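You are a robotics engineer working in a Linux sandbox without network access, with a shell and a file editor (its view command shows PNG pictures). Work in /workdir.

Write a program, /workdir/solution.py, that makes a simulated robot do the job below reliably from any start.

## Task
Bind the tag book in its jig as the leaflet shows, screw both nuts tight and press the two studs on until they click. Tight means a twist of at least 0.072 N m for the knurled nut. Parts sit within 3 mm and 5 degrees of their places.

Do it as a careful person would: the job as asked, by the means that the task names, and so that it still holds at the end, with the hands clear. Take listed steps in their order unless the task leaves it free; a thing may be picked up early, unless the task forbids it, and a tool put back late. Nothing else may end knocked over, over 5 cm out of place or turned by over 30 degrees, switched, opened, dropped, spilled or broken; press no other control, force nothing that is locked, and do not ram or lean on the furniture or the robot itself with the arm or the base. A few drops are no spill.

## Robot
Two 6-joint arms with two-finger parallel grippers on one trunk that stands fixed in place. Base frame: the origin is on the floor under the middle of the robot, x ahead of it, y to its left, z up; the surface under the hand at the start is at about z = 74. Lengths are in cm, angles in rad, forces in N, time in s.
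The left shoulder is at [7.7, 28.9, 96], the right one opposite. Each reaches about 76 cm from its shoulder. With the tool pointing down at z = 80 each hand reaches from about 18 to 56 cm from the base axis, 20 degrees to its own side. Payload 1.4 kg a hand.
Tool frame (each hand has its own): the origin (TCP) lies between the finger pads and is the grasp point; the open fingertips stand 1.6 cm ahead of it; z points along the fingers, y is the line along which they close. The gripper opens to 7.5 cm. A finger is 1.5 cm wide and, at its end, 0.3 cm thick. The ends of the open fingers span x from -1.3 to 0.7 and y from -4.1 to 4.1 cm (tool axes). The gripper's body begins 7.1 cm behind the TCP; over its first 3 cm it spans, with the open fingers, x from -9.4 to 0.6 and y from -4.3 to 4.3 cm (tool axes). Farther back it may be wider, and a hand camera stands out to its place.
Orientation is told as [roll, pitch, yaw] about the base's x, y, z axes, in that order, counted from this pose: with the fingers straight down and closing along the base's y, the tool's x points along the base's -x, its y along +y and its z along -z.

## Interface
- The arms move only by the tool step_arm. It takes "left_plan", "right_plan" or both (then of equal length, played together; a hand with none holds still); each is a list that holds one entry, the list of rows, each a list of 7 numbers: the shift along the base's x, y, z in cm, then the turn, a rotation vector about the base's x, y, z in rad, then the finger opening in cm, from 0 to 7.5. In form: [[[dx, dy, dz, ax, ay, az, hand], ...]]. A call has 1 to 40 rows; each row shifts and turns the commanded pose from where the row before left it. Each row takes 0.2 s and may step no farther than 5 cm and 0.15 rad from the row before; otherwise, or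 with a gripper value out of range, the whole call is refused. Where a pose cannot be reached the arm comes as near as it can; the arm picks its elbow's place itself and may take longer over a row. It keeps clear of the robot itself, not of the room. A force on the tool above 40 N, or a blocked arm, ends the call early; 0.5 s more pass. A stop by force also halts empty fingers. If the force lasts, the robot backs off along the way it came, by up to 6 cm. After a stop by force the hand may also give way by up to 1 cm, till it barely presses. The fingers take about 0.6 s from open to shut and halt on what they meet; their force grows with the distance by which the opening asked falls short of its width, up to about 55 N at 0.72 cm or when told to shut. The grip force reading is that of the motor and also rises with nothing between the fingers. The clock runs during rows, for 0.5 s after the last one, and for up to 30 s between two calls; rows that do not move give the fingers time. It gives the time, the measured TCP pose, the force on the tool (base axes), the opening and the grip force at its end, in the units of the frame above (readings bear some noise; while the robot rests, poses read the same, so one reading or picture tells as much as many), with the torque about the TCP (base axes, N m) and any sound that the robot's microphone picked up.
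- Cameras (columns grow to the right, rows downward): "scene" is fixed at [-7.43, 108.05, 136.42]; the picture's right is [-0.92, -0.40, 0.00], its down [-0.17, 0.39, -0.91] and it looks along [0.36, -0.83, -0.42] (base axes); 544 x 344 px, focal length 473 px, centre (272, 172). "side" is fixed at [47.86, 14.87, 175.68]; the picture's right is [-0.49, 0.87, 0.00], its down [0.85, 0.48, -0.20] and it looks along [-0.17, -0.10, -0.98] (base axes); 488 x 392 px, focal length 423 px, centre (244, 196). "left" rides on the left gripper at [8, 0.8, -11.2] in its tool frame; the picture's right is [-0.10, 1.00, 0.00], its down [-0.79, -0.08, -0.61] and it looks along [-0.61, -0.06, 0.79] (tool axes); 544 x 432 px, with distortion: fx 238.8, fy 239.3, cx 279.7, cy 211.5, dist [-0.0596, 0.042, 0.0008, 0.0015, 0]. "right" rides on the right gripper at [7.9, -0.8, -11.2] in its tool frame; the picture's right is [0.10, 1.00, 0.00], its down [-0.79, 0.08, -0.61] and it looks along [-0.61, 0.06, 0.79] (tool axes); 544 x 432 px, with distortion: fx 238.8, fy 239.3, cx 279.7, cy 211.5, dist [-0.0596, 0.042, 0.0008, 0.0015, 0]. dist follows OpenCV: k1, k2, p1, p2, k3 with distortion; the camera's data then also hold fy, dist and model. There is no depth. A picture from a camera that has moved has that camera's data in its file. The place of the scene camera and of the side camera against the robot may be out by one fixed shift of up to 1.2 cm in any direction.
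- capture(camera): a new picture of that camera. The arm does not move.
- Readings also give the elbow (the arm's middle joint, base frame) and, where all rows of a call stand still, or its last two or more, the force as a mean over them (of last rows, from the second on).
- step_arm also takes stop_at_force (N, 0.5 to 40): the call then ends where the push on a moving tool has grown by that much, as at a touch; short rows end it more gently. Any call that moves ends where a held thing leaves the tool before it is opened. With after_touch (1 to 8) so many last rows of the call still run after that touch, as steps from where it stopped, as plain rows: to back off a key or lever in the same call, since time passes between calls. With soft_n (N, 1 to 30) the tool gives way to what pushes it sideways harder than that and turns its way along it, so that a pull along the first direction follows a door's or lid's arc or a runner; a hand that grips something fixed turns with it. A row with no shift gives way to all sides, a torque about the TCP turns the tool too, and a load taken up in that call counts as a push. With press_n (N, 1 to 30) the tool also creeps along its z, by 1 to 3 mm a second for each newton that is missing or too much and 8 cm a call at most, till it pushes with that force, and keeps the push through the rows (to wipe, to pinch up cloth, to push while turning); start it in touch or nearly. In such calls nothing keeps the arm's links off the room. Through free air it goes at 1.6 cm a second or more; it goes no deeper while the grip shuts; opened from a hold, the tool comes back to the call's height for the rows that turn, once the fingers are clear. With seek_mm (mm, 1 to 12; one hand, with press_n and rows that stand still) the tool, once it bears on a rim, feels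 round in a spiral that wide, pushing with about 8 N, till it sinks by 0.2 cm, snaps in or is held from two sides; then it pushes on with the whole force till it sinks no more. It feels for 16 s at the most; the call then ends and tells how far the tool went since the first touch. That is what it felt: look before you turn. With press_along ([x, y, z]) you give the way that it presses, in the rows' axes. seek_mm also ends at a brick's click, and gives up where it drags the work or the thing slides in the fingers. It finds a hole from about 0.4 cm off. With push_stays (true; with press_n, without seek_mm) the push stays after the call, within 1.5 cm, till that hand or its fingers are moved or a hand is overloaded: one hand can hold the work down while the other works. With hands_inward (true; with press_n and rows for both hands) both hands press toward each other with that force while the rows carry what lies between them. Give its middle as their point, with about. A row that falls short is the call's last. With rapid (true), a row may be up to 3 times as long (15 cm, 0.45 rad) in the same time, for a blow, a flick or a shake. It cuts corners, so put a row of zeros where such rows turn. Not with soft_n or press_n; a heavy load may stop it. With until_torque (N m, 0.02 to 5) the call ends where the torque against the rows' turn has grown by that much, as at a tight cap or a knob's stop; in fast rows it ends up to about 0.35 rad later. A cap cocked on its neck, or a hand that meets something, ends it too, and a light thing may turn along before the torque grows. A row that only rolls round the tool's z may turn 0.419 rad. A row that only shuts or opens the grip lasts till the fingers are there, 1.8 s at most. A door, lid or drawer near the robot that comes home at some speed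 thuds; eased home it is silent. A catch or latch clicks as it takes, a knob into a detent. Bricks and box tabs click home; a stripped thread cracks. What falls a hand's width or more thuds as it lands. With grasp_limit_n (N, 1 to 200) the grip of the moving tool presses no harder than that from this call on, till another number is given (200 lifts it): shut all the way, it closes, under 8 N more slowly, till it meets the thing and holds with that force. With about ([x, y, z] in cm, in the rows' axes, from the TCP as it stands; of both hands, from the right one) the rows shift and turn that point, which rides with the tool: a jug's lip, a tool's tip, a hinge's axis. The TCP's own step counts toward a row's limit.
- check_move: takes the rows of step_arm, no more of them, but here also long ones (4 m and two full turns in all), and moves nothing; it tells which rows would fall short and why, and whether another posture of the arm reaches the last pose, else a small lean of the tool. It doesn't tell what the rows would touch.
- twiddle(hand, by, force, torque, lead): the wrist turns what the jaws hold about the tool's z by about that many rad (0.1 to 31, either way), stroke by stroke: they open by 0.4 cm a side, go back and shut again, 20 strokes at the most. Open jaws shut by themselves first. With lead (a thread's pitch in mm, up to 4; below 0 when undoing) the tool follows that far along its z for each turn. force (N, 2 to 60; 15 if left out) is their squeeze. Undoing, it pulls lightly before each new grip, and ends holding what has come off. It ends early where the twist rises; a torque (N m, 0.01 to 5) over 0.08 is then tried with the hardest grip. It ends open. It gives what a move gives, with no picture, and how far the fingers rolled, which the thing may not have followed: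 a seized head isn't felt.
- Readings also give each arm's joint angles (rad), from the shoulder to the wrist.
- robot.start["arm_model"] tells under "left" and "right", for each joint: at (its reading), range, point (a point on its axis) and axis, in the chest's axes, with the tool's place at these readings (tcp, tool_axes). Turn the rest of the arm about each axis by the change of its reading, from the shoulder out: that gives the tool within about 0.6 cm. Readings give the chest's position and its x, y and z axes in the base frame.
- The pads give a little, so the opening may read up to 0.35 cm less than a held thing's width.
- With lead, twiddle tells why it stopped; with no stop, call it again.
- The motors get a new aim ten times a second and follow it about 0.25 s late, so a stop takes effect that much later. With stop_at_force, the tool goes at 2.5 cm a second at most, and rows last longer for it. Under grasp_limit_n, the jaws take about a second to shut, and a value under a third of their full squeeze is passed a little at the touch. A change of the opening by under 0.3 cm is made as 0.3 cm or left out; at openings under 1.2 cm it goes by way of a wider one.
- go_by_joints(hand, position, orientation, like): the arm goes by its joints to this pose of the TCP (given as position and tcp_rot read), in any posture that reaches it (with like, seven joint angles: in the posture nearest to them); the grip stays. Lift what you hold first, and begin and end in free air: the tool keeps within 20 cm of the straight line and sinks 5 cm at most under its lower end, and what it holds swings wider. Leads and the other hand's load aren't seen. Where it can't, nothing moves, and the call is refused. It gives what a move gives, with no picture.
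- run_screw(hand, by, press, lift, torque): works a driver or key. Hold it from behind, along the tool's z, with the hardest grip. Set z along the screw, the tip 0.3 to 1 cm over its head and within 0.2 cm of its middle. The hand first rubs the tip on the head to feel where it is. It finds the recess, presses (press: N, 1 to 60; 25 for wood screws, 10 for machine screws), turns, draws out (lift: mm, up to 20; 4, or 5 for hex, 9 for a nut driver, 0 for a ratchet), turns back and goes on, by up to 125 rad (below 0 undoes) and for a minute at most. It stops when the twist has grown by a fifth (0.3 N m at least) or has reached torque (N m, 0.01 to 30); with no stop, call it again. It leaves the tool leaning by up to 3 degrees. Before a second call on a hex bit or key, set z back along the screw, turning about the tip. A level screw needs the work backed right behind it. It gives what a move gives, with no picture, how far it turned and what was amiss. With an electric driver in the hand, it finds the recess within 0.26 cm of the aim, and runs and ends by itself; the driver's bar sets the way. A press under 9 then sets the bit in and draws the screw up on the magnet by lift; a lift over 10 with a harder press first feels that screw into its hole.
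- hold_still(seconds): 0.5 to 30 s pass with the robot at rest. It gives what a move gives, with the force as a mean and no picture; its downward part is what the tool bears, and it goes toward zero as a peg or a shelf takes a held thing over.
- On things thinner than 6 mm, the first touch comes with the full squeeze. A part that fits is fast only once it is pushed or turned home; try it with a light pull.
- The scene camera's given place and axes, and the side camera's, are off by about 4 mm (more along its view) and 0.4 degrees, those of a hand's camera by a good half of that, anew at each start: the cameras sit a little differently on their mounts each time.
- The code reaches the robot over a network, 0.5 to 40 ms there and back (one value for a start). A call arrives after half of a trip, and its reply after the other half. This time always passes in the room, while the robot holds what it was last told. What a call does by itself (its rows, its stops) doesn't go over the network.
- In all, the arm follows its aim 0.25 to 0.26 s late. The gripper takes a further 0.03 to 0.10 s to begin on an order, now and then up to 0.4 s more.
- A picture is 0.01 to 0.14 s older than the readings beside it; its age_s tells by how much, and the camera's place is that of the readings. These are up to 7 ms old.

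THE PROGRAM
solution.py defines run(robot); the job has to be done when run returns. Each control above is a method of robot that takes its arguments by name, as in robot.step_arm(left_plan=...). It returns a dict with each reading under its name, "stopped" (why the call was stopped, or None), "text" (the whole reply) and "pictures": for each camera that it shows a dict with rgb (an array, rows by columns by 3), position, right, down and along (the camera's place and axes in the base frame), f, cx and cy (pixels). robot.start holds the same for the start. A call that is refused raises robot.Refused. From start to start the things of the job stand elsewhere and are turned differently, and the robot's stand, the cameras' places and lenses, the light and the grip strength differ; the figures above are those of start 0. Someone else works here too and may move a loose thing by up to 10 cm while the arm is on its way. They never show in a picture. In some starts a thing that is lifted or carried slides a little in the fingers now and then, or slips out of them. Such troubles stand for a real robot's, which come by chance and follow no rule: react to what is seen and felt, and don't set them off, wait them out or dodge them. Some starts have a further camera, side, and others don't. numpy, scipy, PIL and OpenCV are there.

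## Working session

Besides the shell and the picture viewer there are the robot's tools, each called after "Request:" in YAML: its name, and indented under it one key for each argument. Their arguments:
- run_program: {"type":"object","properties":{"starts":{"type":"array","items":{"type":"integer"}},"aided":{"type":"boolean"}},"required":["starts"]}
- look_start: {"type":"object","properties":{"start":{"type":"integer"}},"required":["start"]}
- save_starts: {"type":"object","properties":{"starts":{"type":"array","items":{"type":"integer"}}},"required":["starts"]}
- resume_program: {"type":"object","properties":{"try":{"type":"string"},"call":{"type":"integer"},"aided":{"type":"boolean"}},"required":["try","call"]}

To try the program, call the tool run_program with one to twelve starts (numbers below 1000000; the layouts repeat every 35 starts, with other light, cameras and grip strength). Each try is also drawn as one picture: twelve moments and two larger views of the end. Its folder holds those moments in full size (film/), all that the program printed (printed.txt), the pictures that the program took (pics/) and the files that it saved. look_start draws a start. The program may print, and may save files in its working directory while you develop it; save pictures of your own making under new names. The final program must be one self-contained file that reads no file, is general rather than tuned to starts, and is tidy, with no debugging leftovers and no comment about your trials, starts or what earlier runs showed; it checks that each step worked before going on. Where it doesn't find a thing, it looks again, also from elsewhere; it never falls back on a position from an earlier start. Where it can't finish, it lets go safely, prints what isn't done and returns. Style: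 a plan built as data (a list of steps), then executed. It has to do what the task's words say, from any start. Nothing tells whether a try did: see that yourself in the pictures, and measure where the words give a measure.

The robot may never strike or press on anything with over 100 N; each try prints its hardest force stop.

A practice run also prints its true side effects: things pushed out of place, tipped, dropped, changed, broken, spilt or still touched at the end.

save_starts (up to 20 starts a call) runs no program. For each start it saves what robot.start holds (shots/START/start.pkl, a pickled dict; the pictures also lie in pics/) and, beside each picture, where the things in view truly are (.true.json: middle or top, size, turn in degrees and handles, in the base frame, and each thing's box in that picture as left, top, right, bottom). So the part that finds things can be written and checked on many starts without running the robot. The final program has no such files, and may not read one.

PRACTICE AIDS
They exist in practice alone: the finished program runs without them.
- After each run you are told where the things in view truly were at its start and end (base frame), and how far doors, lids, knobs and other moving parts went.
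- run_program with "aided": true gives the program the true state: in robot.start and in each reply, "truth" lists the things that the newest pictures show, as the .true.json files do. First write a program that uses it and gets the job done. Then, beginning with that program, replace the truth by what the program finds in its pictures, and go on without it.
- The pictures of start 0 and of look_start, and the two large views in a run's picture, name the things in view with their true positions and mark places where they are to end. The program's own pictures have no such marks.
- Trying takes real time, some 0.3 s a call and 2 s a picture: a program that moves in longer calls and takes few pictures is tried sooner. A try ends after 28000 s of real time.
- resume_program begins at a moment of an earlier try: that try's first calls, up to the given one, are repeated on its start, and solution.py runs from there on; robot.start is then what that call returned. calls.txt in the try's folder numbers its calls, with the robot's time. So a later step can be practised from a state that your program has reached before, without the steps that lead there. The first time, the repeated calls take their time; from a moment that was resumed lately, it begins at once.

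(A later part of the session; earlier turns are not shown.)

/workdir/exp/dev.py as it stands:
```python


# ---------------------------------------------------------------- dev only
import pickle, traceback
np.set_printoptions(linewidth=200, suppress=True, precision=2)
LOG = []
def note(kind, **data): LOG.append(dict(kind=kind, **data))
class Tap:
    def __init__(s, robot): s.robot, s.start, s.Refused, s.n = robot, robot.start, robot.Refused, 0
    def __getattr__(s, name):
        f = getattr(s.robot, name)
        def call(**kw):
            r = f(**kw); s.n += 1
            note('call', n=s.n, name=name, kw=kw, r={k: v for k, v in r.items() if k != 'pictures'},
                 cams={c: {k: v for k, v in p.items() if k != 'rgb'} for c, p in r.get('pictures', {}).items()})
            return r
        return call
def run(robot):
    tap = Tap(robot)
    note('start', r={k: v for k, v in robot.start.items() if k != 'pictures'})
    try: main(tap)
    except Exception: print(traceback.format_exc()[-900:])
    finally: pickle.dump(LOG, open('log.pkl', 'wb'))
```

View /workdir/v/a.png

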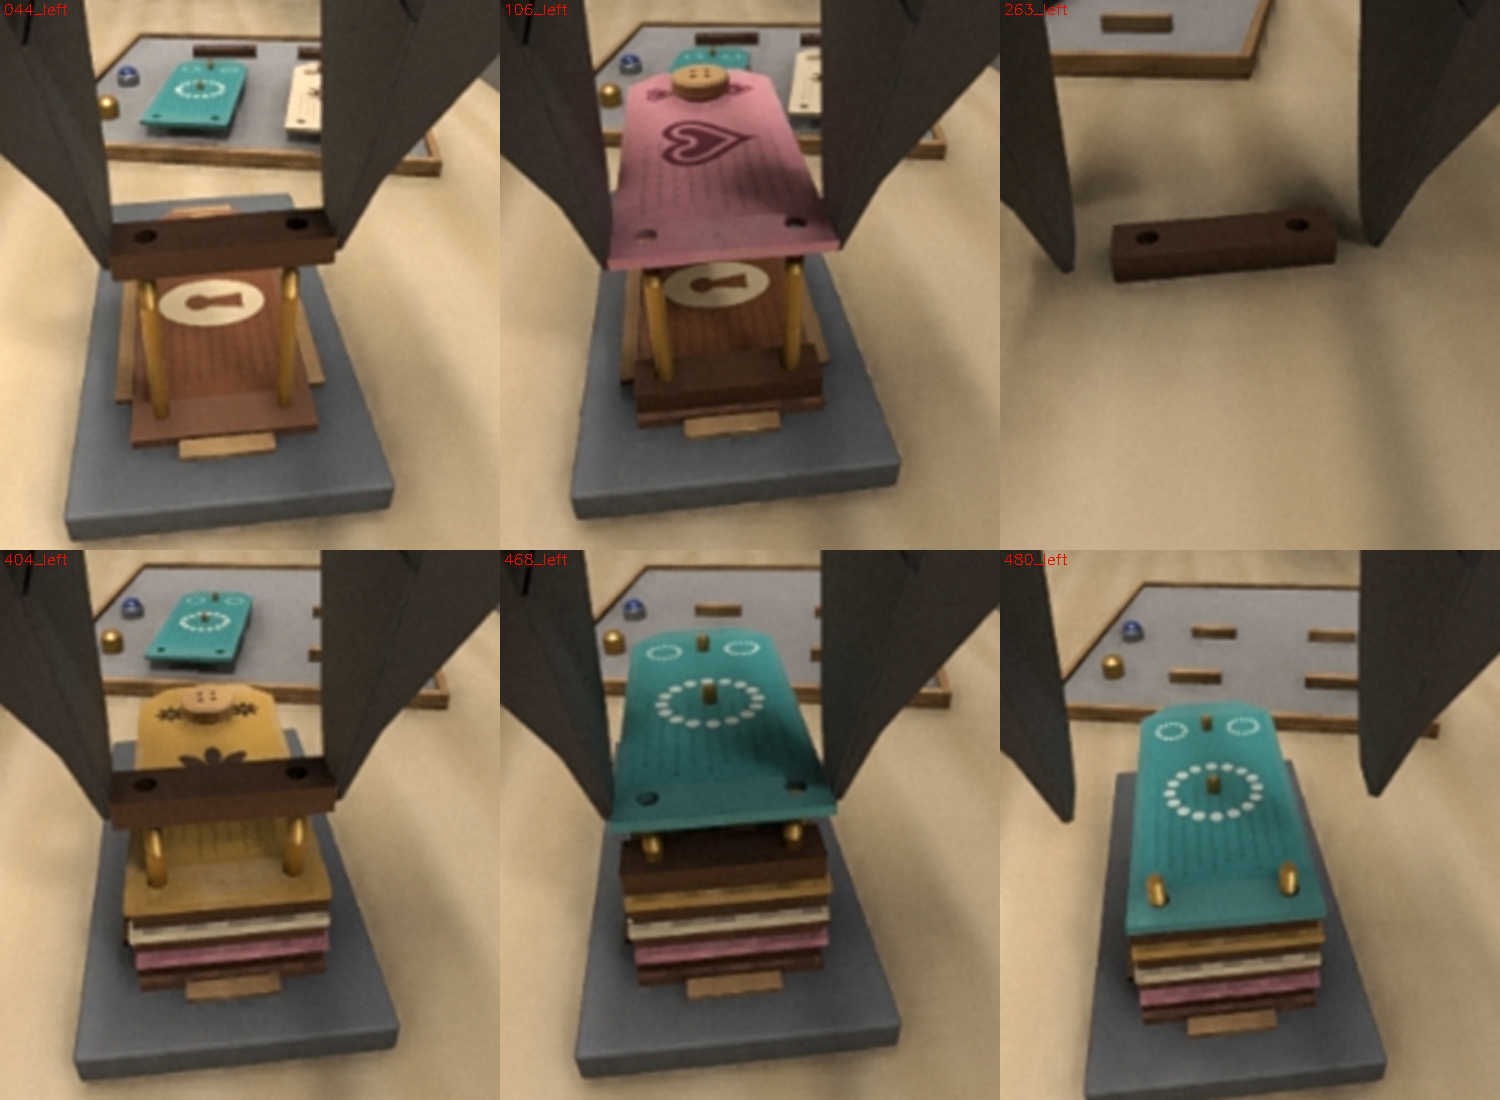

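```bash
cd /workdir; ls; wc -l src/*.py exp/*.py tools/*.py; cat build.sh; cat src/00_head.py src/10_geometry.py src/20_shapes.py
```

```text
__pycache__
build.sh
exp
pics
runs
shots
solution.py
src
start0
tools
v
    5 src/00_head.py
   72 src/10_geometry.py
  138 src/20_shapes.py
  126 src/30_picture.py
  224 src/40_arm.py
   53 src/50_eye.py
   30 exp/base.py
   23 exp/dev.py
   82 exp/p1.py
    9 exp/x1.py
   17 exp/x2.py
   28 exp/x3.py
   27 exp/x4.py
   18 exp/x5.py
   29 exp/x6.py
    7 exp/x7.py
    7 tools/a1.py
   10 tools/a2.py
    6 tools/a3.py
   12 tools/a4.py
    9 tools/c1.py
   25 tools/e1.py
   24 tools/e2.py
   21 tools/f1.py
   23 tools/f2.py
   58 tools/f3.py
   56 tools/g0.py
   44 tools/g1.py
   32 tools/g2.py
   10 tools/j1.py
   17 tools/k1.py
   16 tools/k2.py
   43 tools/kin.py
   44 tools/lib.py
    9 tools/ls.py
   18 tools/mont.py
   13 tools/reach.py
    4 tools/sf.py
    0 tools/short.py
 1389 total
#!/bin/bash
# usage: build.sh exp/file.py  -> dev build with that main
cd /workdir; cat src/[0-6]*.py exp/dev.py "$@" > solution.py; python3 -m py_compile solution.py && wc -l solution.py
"""Bind the tag book."""
import cv2
import numpy as np
from scipy.optimize import least_squares
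from scipy.spatial.transform import Rotation


# ---------------------------------------------------------------- geometry

X, Y, Z = np.eye(3)
DOWN = np.diag([-1.0, 1.0, -1.0])       # tool axes with the fingers straight down


def rotation(vector):
    return cv2.Rodrigues(np.asarray(vector, float).reshape(3, 1))[0]


def rotation_vector(matrix):
    return Rotation.from_matrix(matrix).as_rotvec()


def frame(origin=(0, 0, 0), axes=np.eye(3)):
    pose = np.eye(4)
    pose[:3, :3], pose[:3, 3] = axes, origin
    return pose


def upright(origin, yaw=0.0):
    return frame(origin, rotation(yaw * Z))


def inverse(pose):
    return frame(-pose[:3, :3].T @ pose[:3, 3], pose[:3, :3].T)


def carry(pose, points):
    return np.asarray(points, float) @ pose[:3, :3].T + pose[:3, 3]


def nudge(twist):
    """The small motion for a twist (shift, then rotation vector)."""
    return frame(twist[:3], rotation(twist[3:]))


def twist_of(pose):
    return np.r_[pose[:3, 3], rotation_vector(pose[:3, :3])]


def shifted(pose, by):
    return frame(pose[:3, 3] + by, pose[:3, :3])


def difference(goal, pose):
    """Shift and turn, in the common outer axes, that take pose to goal."""
    return np.r_[goal[:3, 3] - pose[:3, 3], rotation_vector(goal[:3, :3] @ pose[:3, :3].T)]


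def between(first, second, share):
    step = share * difference(second, first)
    return frame(first[:3, 3] + step[:3], rotation(step[3:]) @ first[:3, :3])


def yaw_of(pose):
    return np.arctan2(pose[1, 0] - pose[0, 1], pose[0, 0] + pose[1, 1])


def lean_of(pose):
    return np.arccos(np.clip(pose[2, 2], -1, 1))


def unit(vectors):
    return vectors / (np.linalg.norm(vectors, axis=-1, keepdims=True) + 1e-12)


def attitude(yaw, tilt):
    """Tool axes: tilted about the closing line (positive raises the camera), then turned about the vertical."""
    return rotation(yaw * Z) @ rotation(tilt * Y) @ DOWN


# ---------------------------------------------------------------- shapes
# An edge is sampled as rows of (point, direction).

def line(start, end, spacing=0.25):
    start, end = np.array(start, float), np.array(end, float)
    length = np.linalg.norm(end - start)
    margin = min(0.2, length / 3) / length
    shares = np.linspace(margin, 1 - margin, max(2, int(length / spacing)))[:, None]
    return np.hstack([start + shares * (end - start), 0 * shares + unit(end - start)])


def oval(x, y, z, half_x, half_y=None, count=24):
    half_y = half_y or half_x
    angle = (np.arange(count) + 0.5) * 2 * np.pi / count
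    along = unit(np.c_[-half_x * np.sin(angle), half_y * np.cos(angle), 0 * angle])
    return np.c_[x + half_x * np.cos(angle), y + half_y * np.sin(angle), z + 0 * angle, along]


class Prism:
    """An upright convex solid; its corners run anticlockwise."""

    def __init__(self, corners, foot, top, show=("top", "foot")):
        self.corners, self.foot, self.top, self.show = np.array(corners, float), foot, top, show
        ahead = np.roll(self.corners, -1, axis=0)
        outward = unit((ahead - self.corners)[:, ::-1] * [1, -1])
        self.normals = np.vstack([np.c_[outward, np.zeros(len(outward))], Z, -Z])
        self.levels = np.r_[(outward * self.corners).sum(1), top, -foot]
        sides = [line([*a, top], [*b, top]) for a, b in zip(self.corners, ahead) if show]
        self.rim = np.vstack(sides) if sides else np.zeros((0, 6))

    def hides(self, points, eye, margin):
        """Which points the solid, grown by margin, hides from the eye."""
        room = self.levels + margin - self.normals @ eye
        rate = (points - eye) @ self.normals.T
        with np.errstate(divide="ignore", invalid="ignore"):
            share = room / rate
        enter = np.where(rate < 0, share, 0).max(1)
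        leave = np.where(rate >= 0, share, 1).min(1)
        return enter < np.minimum(leave, 1)

    def edges(self, eye, focal):
        """The edges that face the eye and stand apart from each other in its picture."""
        sight = eye - self.rim[:, :3]
        distance = np.linalg.norm(sight, axis=1)
        outward = np.cross(self.rim[:, 3:], Z)
        side_px = (self.top - self.foot) * focal * (sight * outward).sum(1) / distance ** 2
        found = [self.rim[(side_px < 0.4) | (side_px > 2.5)]] if "top" in self.show else []
        if "foot" in self.show:
            found.append(self.rim[side_px > 2.5] - [0, 0, self.top - self.foot, 0, 0, 0])
        return found


class Drum(Prism):
    """An upright cylinder."""

    def __init__(self, x, y, radius, foot, top, show=("top", "foot", "flanks")):
        super().__init__(oval(x, y, 0, radius, count=16)[:, :2], foot, top, ())
        self.middle, self.radius, self.show = np.array([x, y]), radius, show
        self.rim = oval(x, y, top, radius, count=32)

    def edges(self, eye, focal):
        found = super().edges(eye, focal)
        towards = eye[:2] - self.middle
        away = np.linalg.norm(towards)
        if "flanks" in self.show and away > 0.25 * abs(eye[2] - self.top) + self.radius:
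            for angle in np.arctan2(towards[1], towards[0]) + np.arccos(self.radius / away) * np.array([1, -1]):
                x, y = self.middle + self.radius * np.array([np.cos(angle), np.sin(angle)])
                found.append(line([x, y, self.foot], [x, y, self.top], 0.15))
        return found


def block(x0, x1, y0, y1, foot, top, show=("top", "foot")):
    return Prism([(x0, y0), (x1, y0), (x1, y1), (x0, y1)], foot, top, show)


class Shape:
    """Solids and flat marks that move as one."""

    def __init__(self, solids, marks=()):
        self.solids, self.marks = list(solids), list(marks)

    def hides(self, points, eye, margin):
        return np.any([solid.hides(points, eye, margin) for solid in self.solids], axis=0)

    def edges(self, eye, focal):
        found = np.vstack([edge for solid in self.solids for edge in solid.edges(eye, focal)] + self.marks)
        return found[~self.hides(found[:, :3], eye, -0.03)]


# Frames: the jig's origin is on its plate midway between the posts; that of a page or bar is on its underside
# midway between the holes; y points from the tag's tip to its holes. Round parts have it in the middle of the foot.
POST_X, POST_TOP, POST_RADIUS = 1.9, 5.7, 0.235
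SHEET, BAR, WIDTH = 0.4, 0.8, 5.6
TAG = [(-2.8, 0.9), (-2.8, -10.3), (-1.6, -11.5), (1.6, -11.5), (2.8, -10.3), (2.8, 0.9)]


def holes(z):
    return [oval(x, 0, z, 0.27, count=10) for x in (-POST_X, POST_X)]


def button():
    return Drum(0, -9.1, 1.1, SHEET, 1.1, ("top",))


JIG = Shape([block(-4.6, 4.6, -13.5, 2.9, -1.0, 0),
             block(2.85, 3.4, -8.8, -0.8, 0, 0.3, ("top",)), block(-3.4, -2.85, -8.8, -0.8, 0, 0.3, ("top",)),
             block(-1.4, 1.4, 0.95, 1.5, 0, 0.3, ("top",)), block(-1.4, 1.4, -12.1, -11.55, 0, 0.3, ("top",)),
             Prism(TAG, 0, SHEET, ()), button()]
            + [Drum(x, 0, POST_RADIUS, SHEET, POST_TOP - 0.15, ("flanks",)) for x in (-POST_X, POST_X)],
            [oval(0, -5.05, SHEET, 2.0, 1.3, 40)])
PAGE = Shape([Prism(TAG, 0, SHEET), button()], holes(SHEET))
COVER = Shape([Prism(TAG, 0, SHEET)], holes(SHEET))
SPACER = Shape([block(-2.8, 2.8, -0.7, 0.7, 0, BAR)], holes(BAR))

# A finger's outline in the tool frame, y counted outward from its pad: down its back, over its tip, up its slant.
FINGER = np.array([(0.64, 1.80, -3.74), (0.65, 1.13, -2.17), (0.63, 0.74, -1.21), (0.62, 0.53, 0.08),
                   (0.63, 0.25, 1.53), (0.54, 0.02, 1.55), (-0.39, 0.01, 1.52), (-0.64, 0.01, 1.38),
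                   (-1.68, 0.00, 0.16), (-2.59, 0.06, -0.83), (-4.12, 0.17, -2.53)])
FINGER_ROOT = np.array([(0.65, 3.0, -6.0), (0.65, 3.0, -7.3), (0.65, 0.0, -7.3), (-7.0, 0.0, -5.6)])
GRIPPER_BODY = np.array([(0.7, -9.0, -6.3), (0.7, 9.0, -6.3), (-9.0, 9.0, -7.0), (-9.0, -9.0, -7.0),
                         (-4.0, -9.0, -14.0), (-4.0, 9.0, -14.0)])


def finger_points(points, opening, side):
    return (points + [0, opening / 2, 0]) * [1, side, 1]


class Fingers:
    """The outline of both fingers as the hand's own camera sees it."""

    def __init__(self, opening):
        chains = [finger_points(FINGER, opening, side) for side in (-1, 1)]
        self.outline = np.vstack([line(a, b, 0.15) for chain in chains for a, b in zip(chain, chain[1:])])

    def edges(self, eye, focal):
        return self.outline
```

```bash
cd /workdir; cat src/30_picture.py src/50_eye.py
```

```text
# ---------------------------------------------------------------- pictures

class Fit:
    """A shape's pose in the camera's frame, with how well the picture backs it."""

    def __init__(self, pose, information=np.zeros((6, 6)), backed=0.0, count=0):
        self.pose, self.information, self.backed, self.count = pose, information, backed, count


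class Picture:
    """One picture of a hand camera."""

    def __init__(self, data):
        self.rgb = data["rgb"].astype(np.float32)
        self.height, self.width = self.rgb.shape[:2]
        self.focal = np.array([data["f"], data.get("fy", data["f"])])
        self.centre = np.array([data["cx"], data["cy"]]) - 0.5
        self.distortion = np.array(data.get("dist", np.zeros(5)), float)
        self.blind = np.zeros(self.rgb.shape[:2], np.uint8)
        smooth = cv2.GaussianBlur(self.rgb, (0, 0), 0.9)
        self.slopes = cv2.Sobel(smooth, -1, 1, 0) / 8, cv2.Sobel(smooth, -1, 0, 1) / 8

    def project(self, points):
        depth = np.maximum(points[..., 2], 0.5)
        x, y = points[..., 0] / depth, points[..., 1] / depth
        k1, k2, p1, p2, k3 = self.distortion
        r = np.minimum(x * x + y * y, 3.0)
        gain = 1 + r * (k1 + r * (k2 + r * k3))
        return self.centre + self.focal * np.stack([x * gain + 2 * p1 * x * y + p2 * (r + 2 * x * x),
                                                    y * gain + p1 * (r + 2 * y * y) + 2 * p2 * x * y], -1)

    def rays(self, pixels):
        lens = np.array([[self.focal[0], 0, self.centre[0]], [0, self.focal[1], self.centre[1]], [0, 0, 1]])
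        flat = cv2.undistortPoints(np.asarray(pixels, float).reshape(-1, 1, 2), lens, self.distortion)
        return np.c_[flat.reshape(-1, 2), np.ones(len(flat))]

    def sample(self, pixels, image=None):
        pixels = pixels.astype(np.float32)
        return cv2.remap(self.rgb if image is None else image, pixels[..., 0], pixels[..., 1], cv2.INTER_CUBIC,
                         borderMode=cv2.BORDER_REPLICATE)

    def blank_gripper(self, mount, opening):
        """Mark the pixels that the hand's own fingers and body cover."""
        finger = np.vstack([FINGER[4:], FINGER[:4]])
        for points in [GRIPPER_BODY] + [finger_points(part, opening, side) for side in (-1, 1)
                                        for part in (finger[[0, 1, 2, 3, 4, 9, 10]],
                                                     np.vstack([FINGER[[1, 2, 8, 10]], FINGER_ROOT]))]:
            pixels = self.project(carry(inverse(mount), points))
            cv2.fillConvexPoly(self.blind, cv2.convexHull(np.round(pixels).astype(np.int32)), 1)
        self.blind = cv2.dilate(self.blind, cv2.getStructuringElement(cv2.MORPH_ELLIPSE, (7, 7)))

    def shows(self, pixels, border=4):
        column, row = np.round(pixels).astype(int).T
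        inside = (column >= border) & (column < self.width - border) & (row >= border) & (row < self.height - border)
        return inside & (self.blind[row * inside, column * inside] == 0)

    def outline(self, shape, pose, others=()):
        """The shape's visible edge points, their pixels and the normals of the edges there."""
        edges = shape.edges(inverse(pose)[:3, 3], self.focal[0])
        points = carry(pose, edges[:, :3])
        pixels = self.project(points)
        seen = self.shows(pixels) & (points[:, 2] > 2)
        for other, its_pose in others:
            back = inverse(its_pose)
            seen &= ~other.hides(carry(back, points), back[:3, 3], 0.12)
        along = self.project(points + 0.01 * edges[:, 3:] @ pose[:3, :3].T) - pixels
        return edges[seen, :3], pixels[seen], unit(along[seen])[:, ::-1] * [1, -1]

    def align(self, shape, pose, others, reach):
        """Slide the outline over the picture; gives the best mean edge strength and the pose there."""
        points, pixels, normals = self.outline(shape, pose, others)
        if len(points) < 12:
            return 0.0, pose
        every = max(1, len(points) // 200)
        pixels, normals = pixels[::every], normals[::every]
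        shifts = np.mgrid[-reach:reach + 1, -reach:reach + 1].reshape(2, -1).T
        column, row = np.moveaxis(np.round(pixels).astype(int) + shifts[:, None], -1, 0)
        column, row = np.clip(column, 0, self.width - 1), np.clip(row, 0, self.height - 1)
        across = self.slopes[0][row, column] * normals[:, :1] + self.slopes[1][row, column] * normals[:, 1:]
        strength = np.sqrt((across ** 2).sum(-1))
        scores = (strength / (strength + 6) * (1 - self.blind[row, column])).mean(1)
        scores *= 1 - 0.08 * (shifts ** 2).sum(1) / max(reach, 1) ** 2
        best = scores.argmax()
        depth = carry(pose, points)[:, 2].mean()
        return scores[best], shifted(pose, np.r_[shifts[best] * depth / self.focal, 0])

    def edge_offsets(self, pixels, normals, reach):
        """How far along each normal the nearest clear edge lies, and whether there is one."""
        steps = np.arange(-reach - 1, reach + 1.01, 0.5)
        track = pixels[:, None] + steps[:, None] * normals[:, None]
        aside = 0.7 * normals[:, None, ::-1] * [1, -1]
        profile = (self.sample(track) + self.sample(track + aside) + self.sample(track - aside)) / 3
        slope = np.linalg.norm(profile[:, 2:] - profile[:, :-2], axis=2)
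        before, here, after = slope[:, :-2], slope[:, 1:-1], slope[:, 2:]
        steps = steps[2:-2]
        worth = (here >= before) * (here >= after) * here / (here + 12) * np.exp(-0.5 * (steps / reach) ** 2)
        best = np.arange(len(pixels)), worth.argmax(1)
        fine = 0.25 * (before[best] - after[best]) / np.minimum(before[best] - 2 * here[best] + after[best], -1e-6)
        return steps[best[1]] + np.clip(fine, -0.5, 0.5), (worth[best] > 0) & (here[best] > 6)

    def fit(self, shape, guess, spread, others=(), start=None, reaches=(4, 3, 2.5, 2, 2, 1.5, 1.5)):
        """Refine a pose on the picture's edges. spread: how far the guess may be out, along and about its axes."""
        pose = guess if start is None else start
        prior = np.diag(1 / np.square(spread))
        result = Fit(pose)
        for reach in reaches:
            points, pixels, normals = self.outline(shape, pose, others)
            if len(points) < 12:
                return Fit(pose)
            offsets, clear = self.edge_offsets(pixels, normals, reach)
            rates = np.stack([((self.project(carry(pose @ nudge(1e-4 * axis), points)) - pixels) * normals).sum(1)
                              for axis in np.eye(6)], 1) / 1e-4
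            astray, step = twist_of(inverse(guess) @ pose), np.zeros(6)
            for scale in (reach / 2, reach / 4, reach / 5):
                weights = clear / (1 + ((offsets - rates @ step) / scale) ** 2) ** 2 / EDGE_NOISE ** 2
                information = rates.T @ (weights[:, None] * rates)
                step = np.linalg.solve(information + prior, rates.T @ (weights * offsets) - prior @ astray)
            pose = pose @ nudge(step)
            good = clear & (np.abs(offsets - rates @ step) < 0.6)
            result = Fit(pose, information, good.mean(), int(good.sum()))
        return result


EDGE_NOISE = 0.6        # px; covers the errors that neighbouring samples share


# ---------------------------------------------------------------- hand cameras

def camera_pose(data):
    axes = np.transpose([data["right"], data["down"], data["along"]])
    return frame(data["position"], Rotation.from_matrix(axes).as_matrix())


class Eye:
    """A hand's camera. Its true place on the hand comes from where it sees the fingers."""

    def __init__(self, arm):
        self.arm = arm
        data = arm.robot.start["pictures"][arm.side]
        self.mount = self.drawn = inverse(arm.pose) @ camera_pose(data)

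    def capture(self):
        return Picture(self.arm.robot.capture(camera=self.arm.side)["pictures"][self.arm.side])

    def find_mount(self, picture):
        fingers, guess = Fingers(self.arm.opening), inverse(self.drawn)
        start = picture.align(fingers, guess, (), 12)[1]
        fit = picture.fit(fingers, guess, [0.25, 0.25, 0.25, 0.004, 0.004, 0.004], start=start)
        self.mount = inverse(fit.pose)
        return fit.backed

    def look(self):
        picture = self.capture()
        picture.blank_gripper(self.mount, self.arm.opening)
        picture.camera, picture.links = self.arm.pose @ self.mount, self.arm.links
        return picture

    def calibrate(self, views, jig):
        """Find the errors of the joint readings from fits of the level jig, seen from several sides."""
        arm = self.arm
        floor = np.diag([0.05, 0.05, 0.05, 0.003, 0.003, 0.003]) ** 2
        whiten = [np.linalg.cholesky(np.linalg.inv(np.linalg.inv(fit.information + np.eye(6)) + floor)).T
                  for _, fit in views]

        def misfit(values):
            place = upright(values[6:9], values[9])
            seen = [weights @ twist_of(inverse(arm.forward(links + values[:6]) @ self.mount @ fit.pose) @ place)
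                    for weights, (links, fit) in zip(whiten, views)]
            return np.r_[np.ravel(seen), values[:6] / [0.006, 0.01, 0.01, 0.04, 0.04, 0.04], (values[8] - PLATE) / 0.2]

        best = least_squares(misfit, np.r_[arm.offsets, jig[:3, 3], yaw_of(jig)], loss="soft_l1", f_scale=2)
        arm.offsets = best.x[:6]
        return upright(best.x[6:9], best.x[9]), np.sqrt(np.mean(best.fun ** 2))


TABLE = 74.0
PLATE = TABLE + 1.4
```

```bash
cd /workdir; cat src/40_arm.py
```

```text
# ---------------------------------------------------------------- arms

MOVING = [0, 1, 3, 4, 5, 6]                                 # the joints that exist, out of the seven readings
FRICTION = np.array([5, 25, 11, 10, 13, 8]) * 1e-3         # how far its aim must lead a joint to move it
BACKLASH = np.array([27, 5, 0, 0, 5, 10]) * 1e-4             # how far a link trails its motor
SPARE = np.array([0.1, 0.1, 0.33, 0.09, 0.1, 0.07])         # kept free at the ends of each joint's range
STIFFNESS = np.array([100, 100, 100, 7, 7, 7])              # N m per rad of lead
FINEST = np.array([1, 1, 1, 1, 1.2, 3]) * 1e-3              # smaller turns are left out
WRIST, LIFT_AND_WRIST = [3, 4, 5], [1, 3, 4, 5]
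OPEN = 7.5


class Interrupted(Exception):
    """A move ended early, or what was expected is not there."""


class Arm:
    """One arm, steered joint by joint so that friction and the errors of its readings can be allowed for."""

    def __init__(self, robot, side):
        self.robot, self.side = robot, side
        model = robot.start["arm_model"][side]
        chest = frame(robot.start["chest position"], np.array(robot.start["chest axes"]).T)
        self.zero, self.limits = np.array(model["at"])[MOVING], np.array(model["range"])[MOVING].T
        self.points = carry(chest, np.array(model["point"])[MOVING])
        self.axes = unit(np.array(model["axis"])[MOVING] @ chest[:3, :3].T)
        self.rest = chest @ frame(model["tcp"], Rotation.from_matrix(np.array(model["tool_axes"]).T).as_matrix())
        self.offsets = np.zeros(6)                          # true joint angles less their readings
        self.links = np.array(robot.start[side + "_joint angles"])[MOVING]      # the readings, less backlash
        self.lead = np.c_[np.zeros(6), FRICTION]            # per joint: middle and half width of its dead band
        self.doubt = np.array([np.diag([f, 0.25 * f]) ** 2 for f in FRICTION])
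        self.read(robot.start)
        self.aim, self.grip = self.joints.copy(), OPEN

    def forward(self, angles, rates=False):
        link, axes, points = np.eye(4), [], []
        for axis, point, angle in zip(self.axes, self.points, angles - self.zero):
            axes.append(link[:3, :3] @ axis)
            points.append(carry(link, point))
            turn = rotation(angle * axis)
            link = link @ frame(point - turn @ point, turn)
        pose = link @ self.rest
        return (pose, np.vstack([np.cross(axes, pose[:3, 3] - points).T, np.transpose(axes)])) if rates else pose

    def solve(self, pose, near=None):
        """Joint angles for a pose, or None."""
        angles = np.array([self.zero[0], 0.8, 1.2, 1.0, 1.57, 0.0] if near is None else near)
        weights = np.array([1, 1, 1, 20, 20, 20])
        for _ in range(40):
            reached, rates = self.forward(angles, True)
            error, rates = difference(pose, reached) * weights, rates * weights[:, None]
            if np.linalg.norm(error) < 1e-3:
                return angles
            step = np.linalg.solve(rates.T @ rates + 0.2 * np.eye(6), rates.T @ error)
            angles = angles + step * min(1, 0.4 / np.abs(step).max())
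            angles[2] = max(angles[2], 0.2)
        return None

    def room(self, *poses):
        """The least angle that any joint has to spare at these poses; negative if one is out of reach."""
        least, angles = np.inf, None
        for pose in poses:
            angles = self.solve(pose, angles)
            if angles is None:
                return -1.0
            read = angles - self.offsets
            least = min(least, (np.minimum(read - self.limits[0], self.limits[1] - read) - SPARE).min())
        return least

    def read(self, reply):
        """Take in a reply; its pose sharpens its coarse joint readings."""
        pose = frame(reply[self.side + "_position"],
                     Rotation.from_euler("xyz", reply[self.side + "_tcp_rot"]).as_matrix() @ DOWN)
        coarse = np.array(reply[self.side + "_joint angles"])[MOVING]
        reached, rates = self.forward(coarse, True)
        weights = np.array([0.1, 0.1, 0.1, 1, 1, 1])
        rates, error = rates * weights[:, None], difference(pose, reached) * weights
        self.joints = coarse + np.linalg.solve(rates.T @ rates + np.eye(6), rates.T @ error)
        self.links = np.clip(self.links, self.joints - BACKLASH, self.joints + BACKLASH)
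        self.reply, self.opening = reply, reply[self.side + "_opening"]

    @property
    def angles(self):
        return self.links + self.offsets

    @property
    def pose(self):
        return self.forward(self.angles)

    def send(self, aims, grip=None, still=1, **options):
        """Command these motor angles one row after the other."""
        self.grip = self.grip if grip is None else grip
        poses, rows = [self.forward(aim) for aim in [self.aim, *aims]], []
        for before, after in zip(poses, poses[1:]):
            step = difference(after, before)
            count = int(max(np.linalg.norm(step[:3]) / 4.9, np.linalg.norm(step[3:]) / 0.147)) + 1
            rows += [[*map(float, step / count), self.grip]] * count
        rows += [[0, 0, 0, 0, 0, 0, self.grip]] * still
        self.aim = aims[-1] if len(aims) else self.aim
        for first in range(0, len(rows), 40):
            self.read(self.robot.step_arm(**{self.side + "_plan": [rows[first:first + 40]]}, **options))
            if self.reply["stopped"]:
                self.aim = self.joints
                raise Interrupted(f"the {self.side} arm stopped: {self.reply['stopped']}")

    def follow(self, path, grip=None, still=1, free=True, **options):
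        """Lead the joints through these true angles. A move in free air also teaches their friction."""
        began, way, aims = self.joints, np.zeros(6), []
        last = self.angles
        for angles in path:
            moves = np.abs(angles - last) > 4e-4
            way, last = np.where(moves, np.sign(angles - last), way), np.where(moves, angles, last)
            led = angles - self.offsets + self.lead[:, 0] + way * (self.lead[:, 1] + BACKLASH)
            aims.append(np.where(way, led, self.aim))
        self.send(aims, grip, still, **options)
        if free:
            self.learn(way, self.joints - began)

    def learn(self, way, moved):
        self.doubt[:, 0, 0] += (0.001 + 0.02 * min(np.linalg.norm(moved), 0.5)) ** 2
        for joint in np.flatnonzero(way * moved > 0.003):
            rates = np.array([1, way[joint]])
            surprise = self.aim[joint] - self.joints[joint] - rates @ self.lead[joint]
            gain = self.doubt[joint] @ rates / (rates @ self.doubt[joint] @ rates + 0.003 ** 2)
            self.lead[joint] += gain * surprise
            self.doubt[joint] -= np.outer(gain, rates @ self.doubt[joint])
        self.lead[:, 1] = np.clip(self.lead[:, 1], 0.4 * FRICTION, 1.8 * FRICTION)

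    def reach(self, pose, near=None):
        angles = self.solve(pose, near)
        if angles is None:
            raise Interrupted(f"the {self.side} arm cannot reach {pose[:3, 3].round()}")
        return angles

    def shares(self, pose, turn, speed):
        """Shares of the way for each row of a move that starts and ends gently."""
        distance = np.linalg.norm(pose[:3, 3] - self.pose[:3, 3])
        count = int(1.5 * max(distance / speed, turn / 0.13)) + 2
        return (1 - np.cos(np.linspace(0, np.pi, count + 1)[1:])) / 2

    def slide(self, pose, speed=1.5, **options):
        """Move the tool along a straight line."""
        began, path = self.pose, [self.angles]
        for share in self.shares(pose, np.linalg.norm(difference(pose, began)[3:]), speed):
            path.append(self.reach(between(began, pose, share), path[-1]))
        self.follow(path[1:], **options)

    def swing(self, pose, speed=4.0, **options):
        """Move far by the joints, while the tool's height changes evenly."""
        first, last, path = self.angles, self.reach(pose), []
        low, high = self.pose[2, 3], pose[2, 3]
        for share in self.shares(pose, np.abs(last - first).max(), speed):
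            angles = first + share * (last - first)
            passed = self.forward(angles)
            level = self.solve(shifted(passed, (low + share * (high - low) - passed[2, 3]) * Z), angles)
            path.append(angles if level is None else level)
        self.follow(path, **options)

    def fine_steps(self, pose, joints, height=0.5):
        """The turns of these joints that best take the tool to a pose; its tilt gives way."""
        weights = np.array([1, 1, height, 0.5, 0.5, 5])
        reached, rates = self.forward(self.angles, True)
        steps = np.zeros(6)
        steps[joints] = np.linalg.lstsq((rates * weights[:, None])[:, joints], difference(pose, reached) * weights,
                                        rcond=None)[0]
        return steps

    def creep(self, pose, joints, height=0.5, free=True):
        """One short step toward a pose. Each joint is first loaded almost to where it starts to move."""
        steps = self.fine_steps(pose, joints, height)
        steps *= np.abs(steps) > FINEST
        way, began = np.sign(steps), self.joints
        loaded = (self.aim - self.joints - self.lead[:, 0]) * way
        primed = self.aim + way * np.maximum(0, 0.8 * self.lead[:, 1] - loaded)
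        self.send([(self.aim + primed) / 2, primed, primed + 0.4 * steps, primed + 0.8 * steps], still=2)
        if free:
            self.learn(way, self.joints - began)

    def settle(self, pose, within=0.05, height=0.1, tries=8):
        """Creep up on a pose with the joints that move most finely."""
        for _ in range(tries):
            error = difference(pose, self.pose)
            level = abs(error[2]) < height
            if level and np.linalg.norm(error[[0, 1, 5]] * [1, 1, 4]) < within:
                return
            self.creep(pose, WRIST, 0) if level else self.creep(pose, LIFT_AND_WRIST)

    def leads_for(self, force):
        """How far their aims must lead the joints for the tool to push with this force."""
        return self.forward(self.angles, True)[1][:3].T @ force / 100 / STIFFNESS

    def borne(self):
        """The downward push that the lifting joint has beyond its friction."""
        return (self.aim[1] - self.joints[1] - self.lead[1].sum()) / self.leads_for(-Z)[1]

    def sink(self, pose, push=2.5):
        """Lower the tool to a pose in short steps that keep to its line. False if something bears it before."""
        for _ in range(30):
            gap = self.pose[2, 3] - pose[2, 3]
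            if gap < 0.05:
                return True
            if self.borne() > push:
                break
            self.creep(shifted(pose, max(0, gap - 0.25) * Z), LIFT_AND_WRIST, free=False)
        return False

    def bearing(self, pose, push):
        """Aims that press straight down with this push and draw the wrist toward the line through the pose."""
        aim = self.joints + self.lead[:, 0] + self.leads_for(-push * Z) + self.fine_steps(pose, WRIST, 0)
        aim[1] += self.lead[1, 1]
        return aim

    def rub(self, pose, heading, push, side):
        """Bear down and rub once to and fro across the line through the pose."""
        middle = self.bearing(pose, push)
        stroke = self.leads_for(side * np.array([np.cos(heading), np.sin(heading), 0])) * [0, 0, 0, 1, 1, 1]
        stroke += FRICTION * np.tanh(stroke / 0.01)
        self.send([middle + share * stroke for share in (0.5, 1, 1, 0, -0.5, -1, -1, 0)])

    def relax(self):
        """Take the load off all joints."""
        self.send([self.joints + self.lead[:, 0]], still=0)
```

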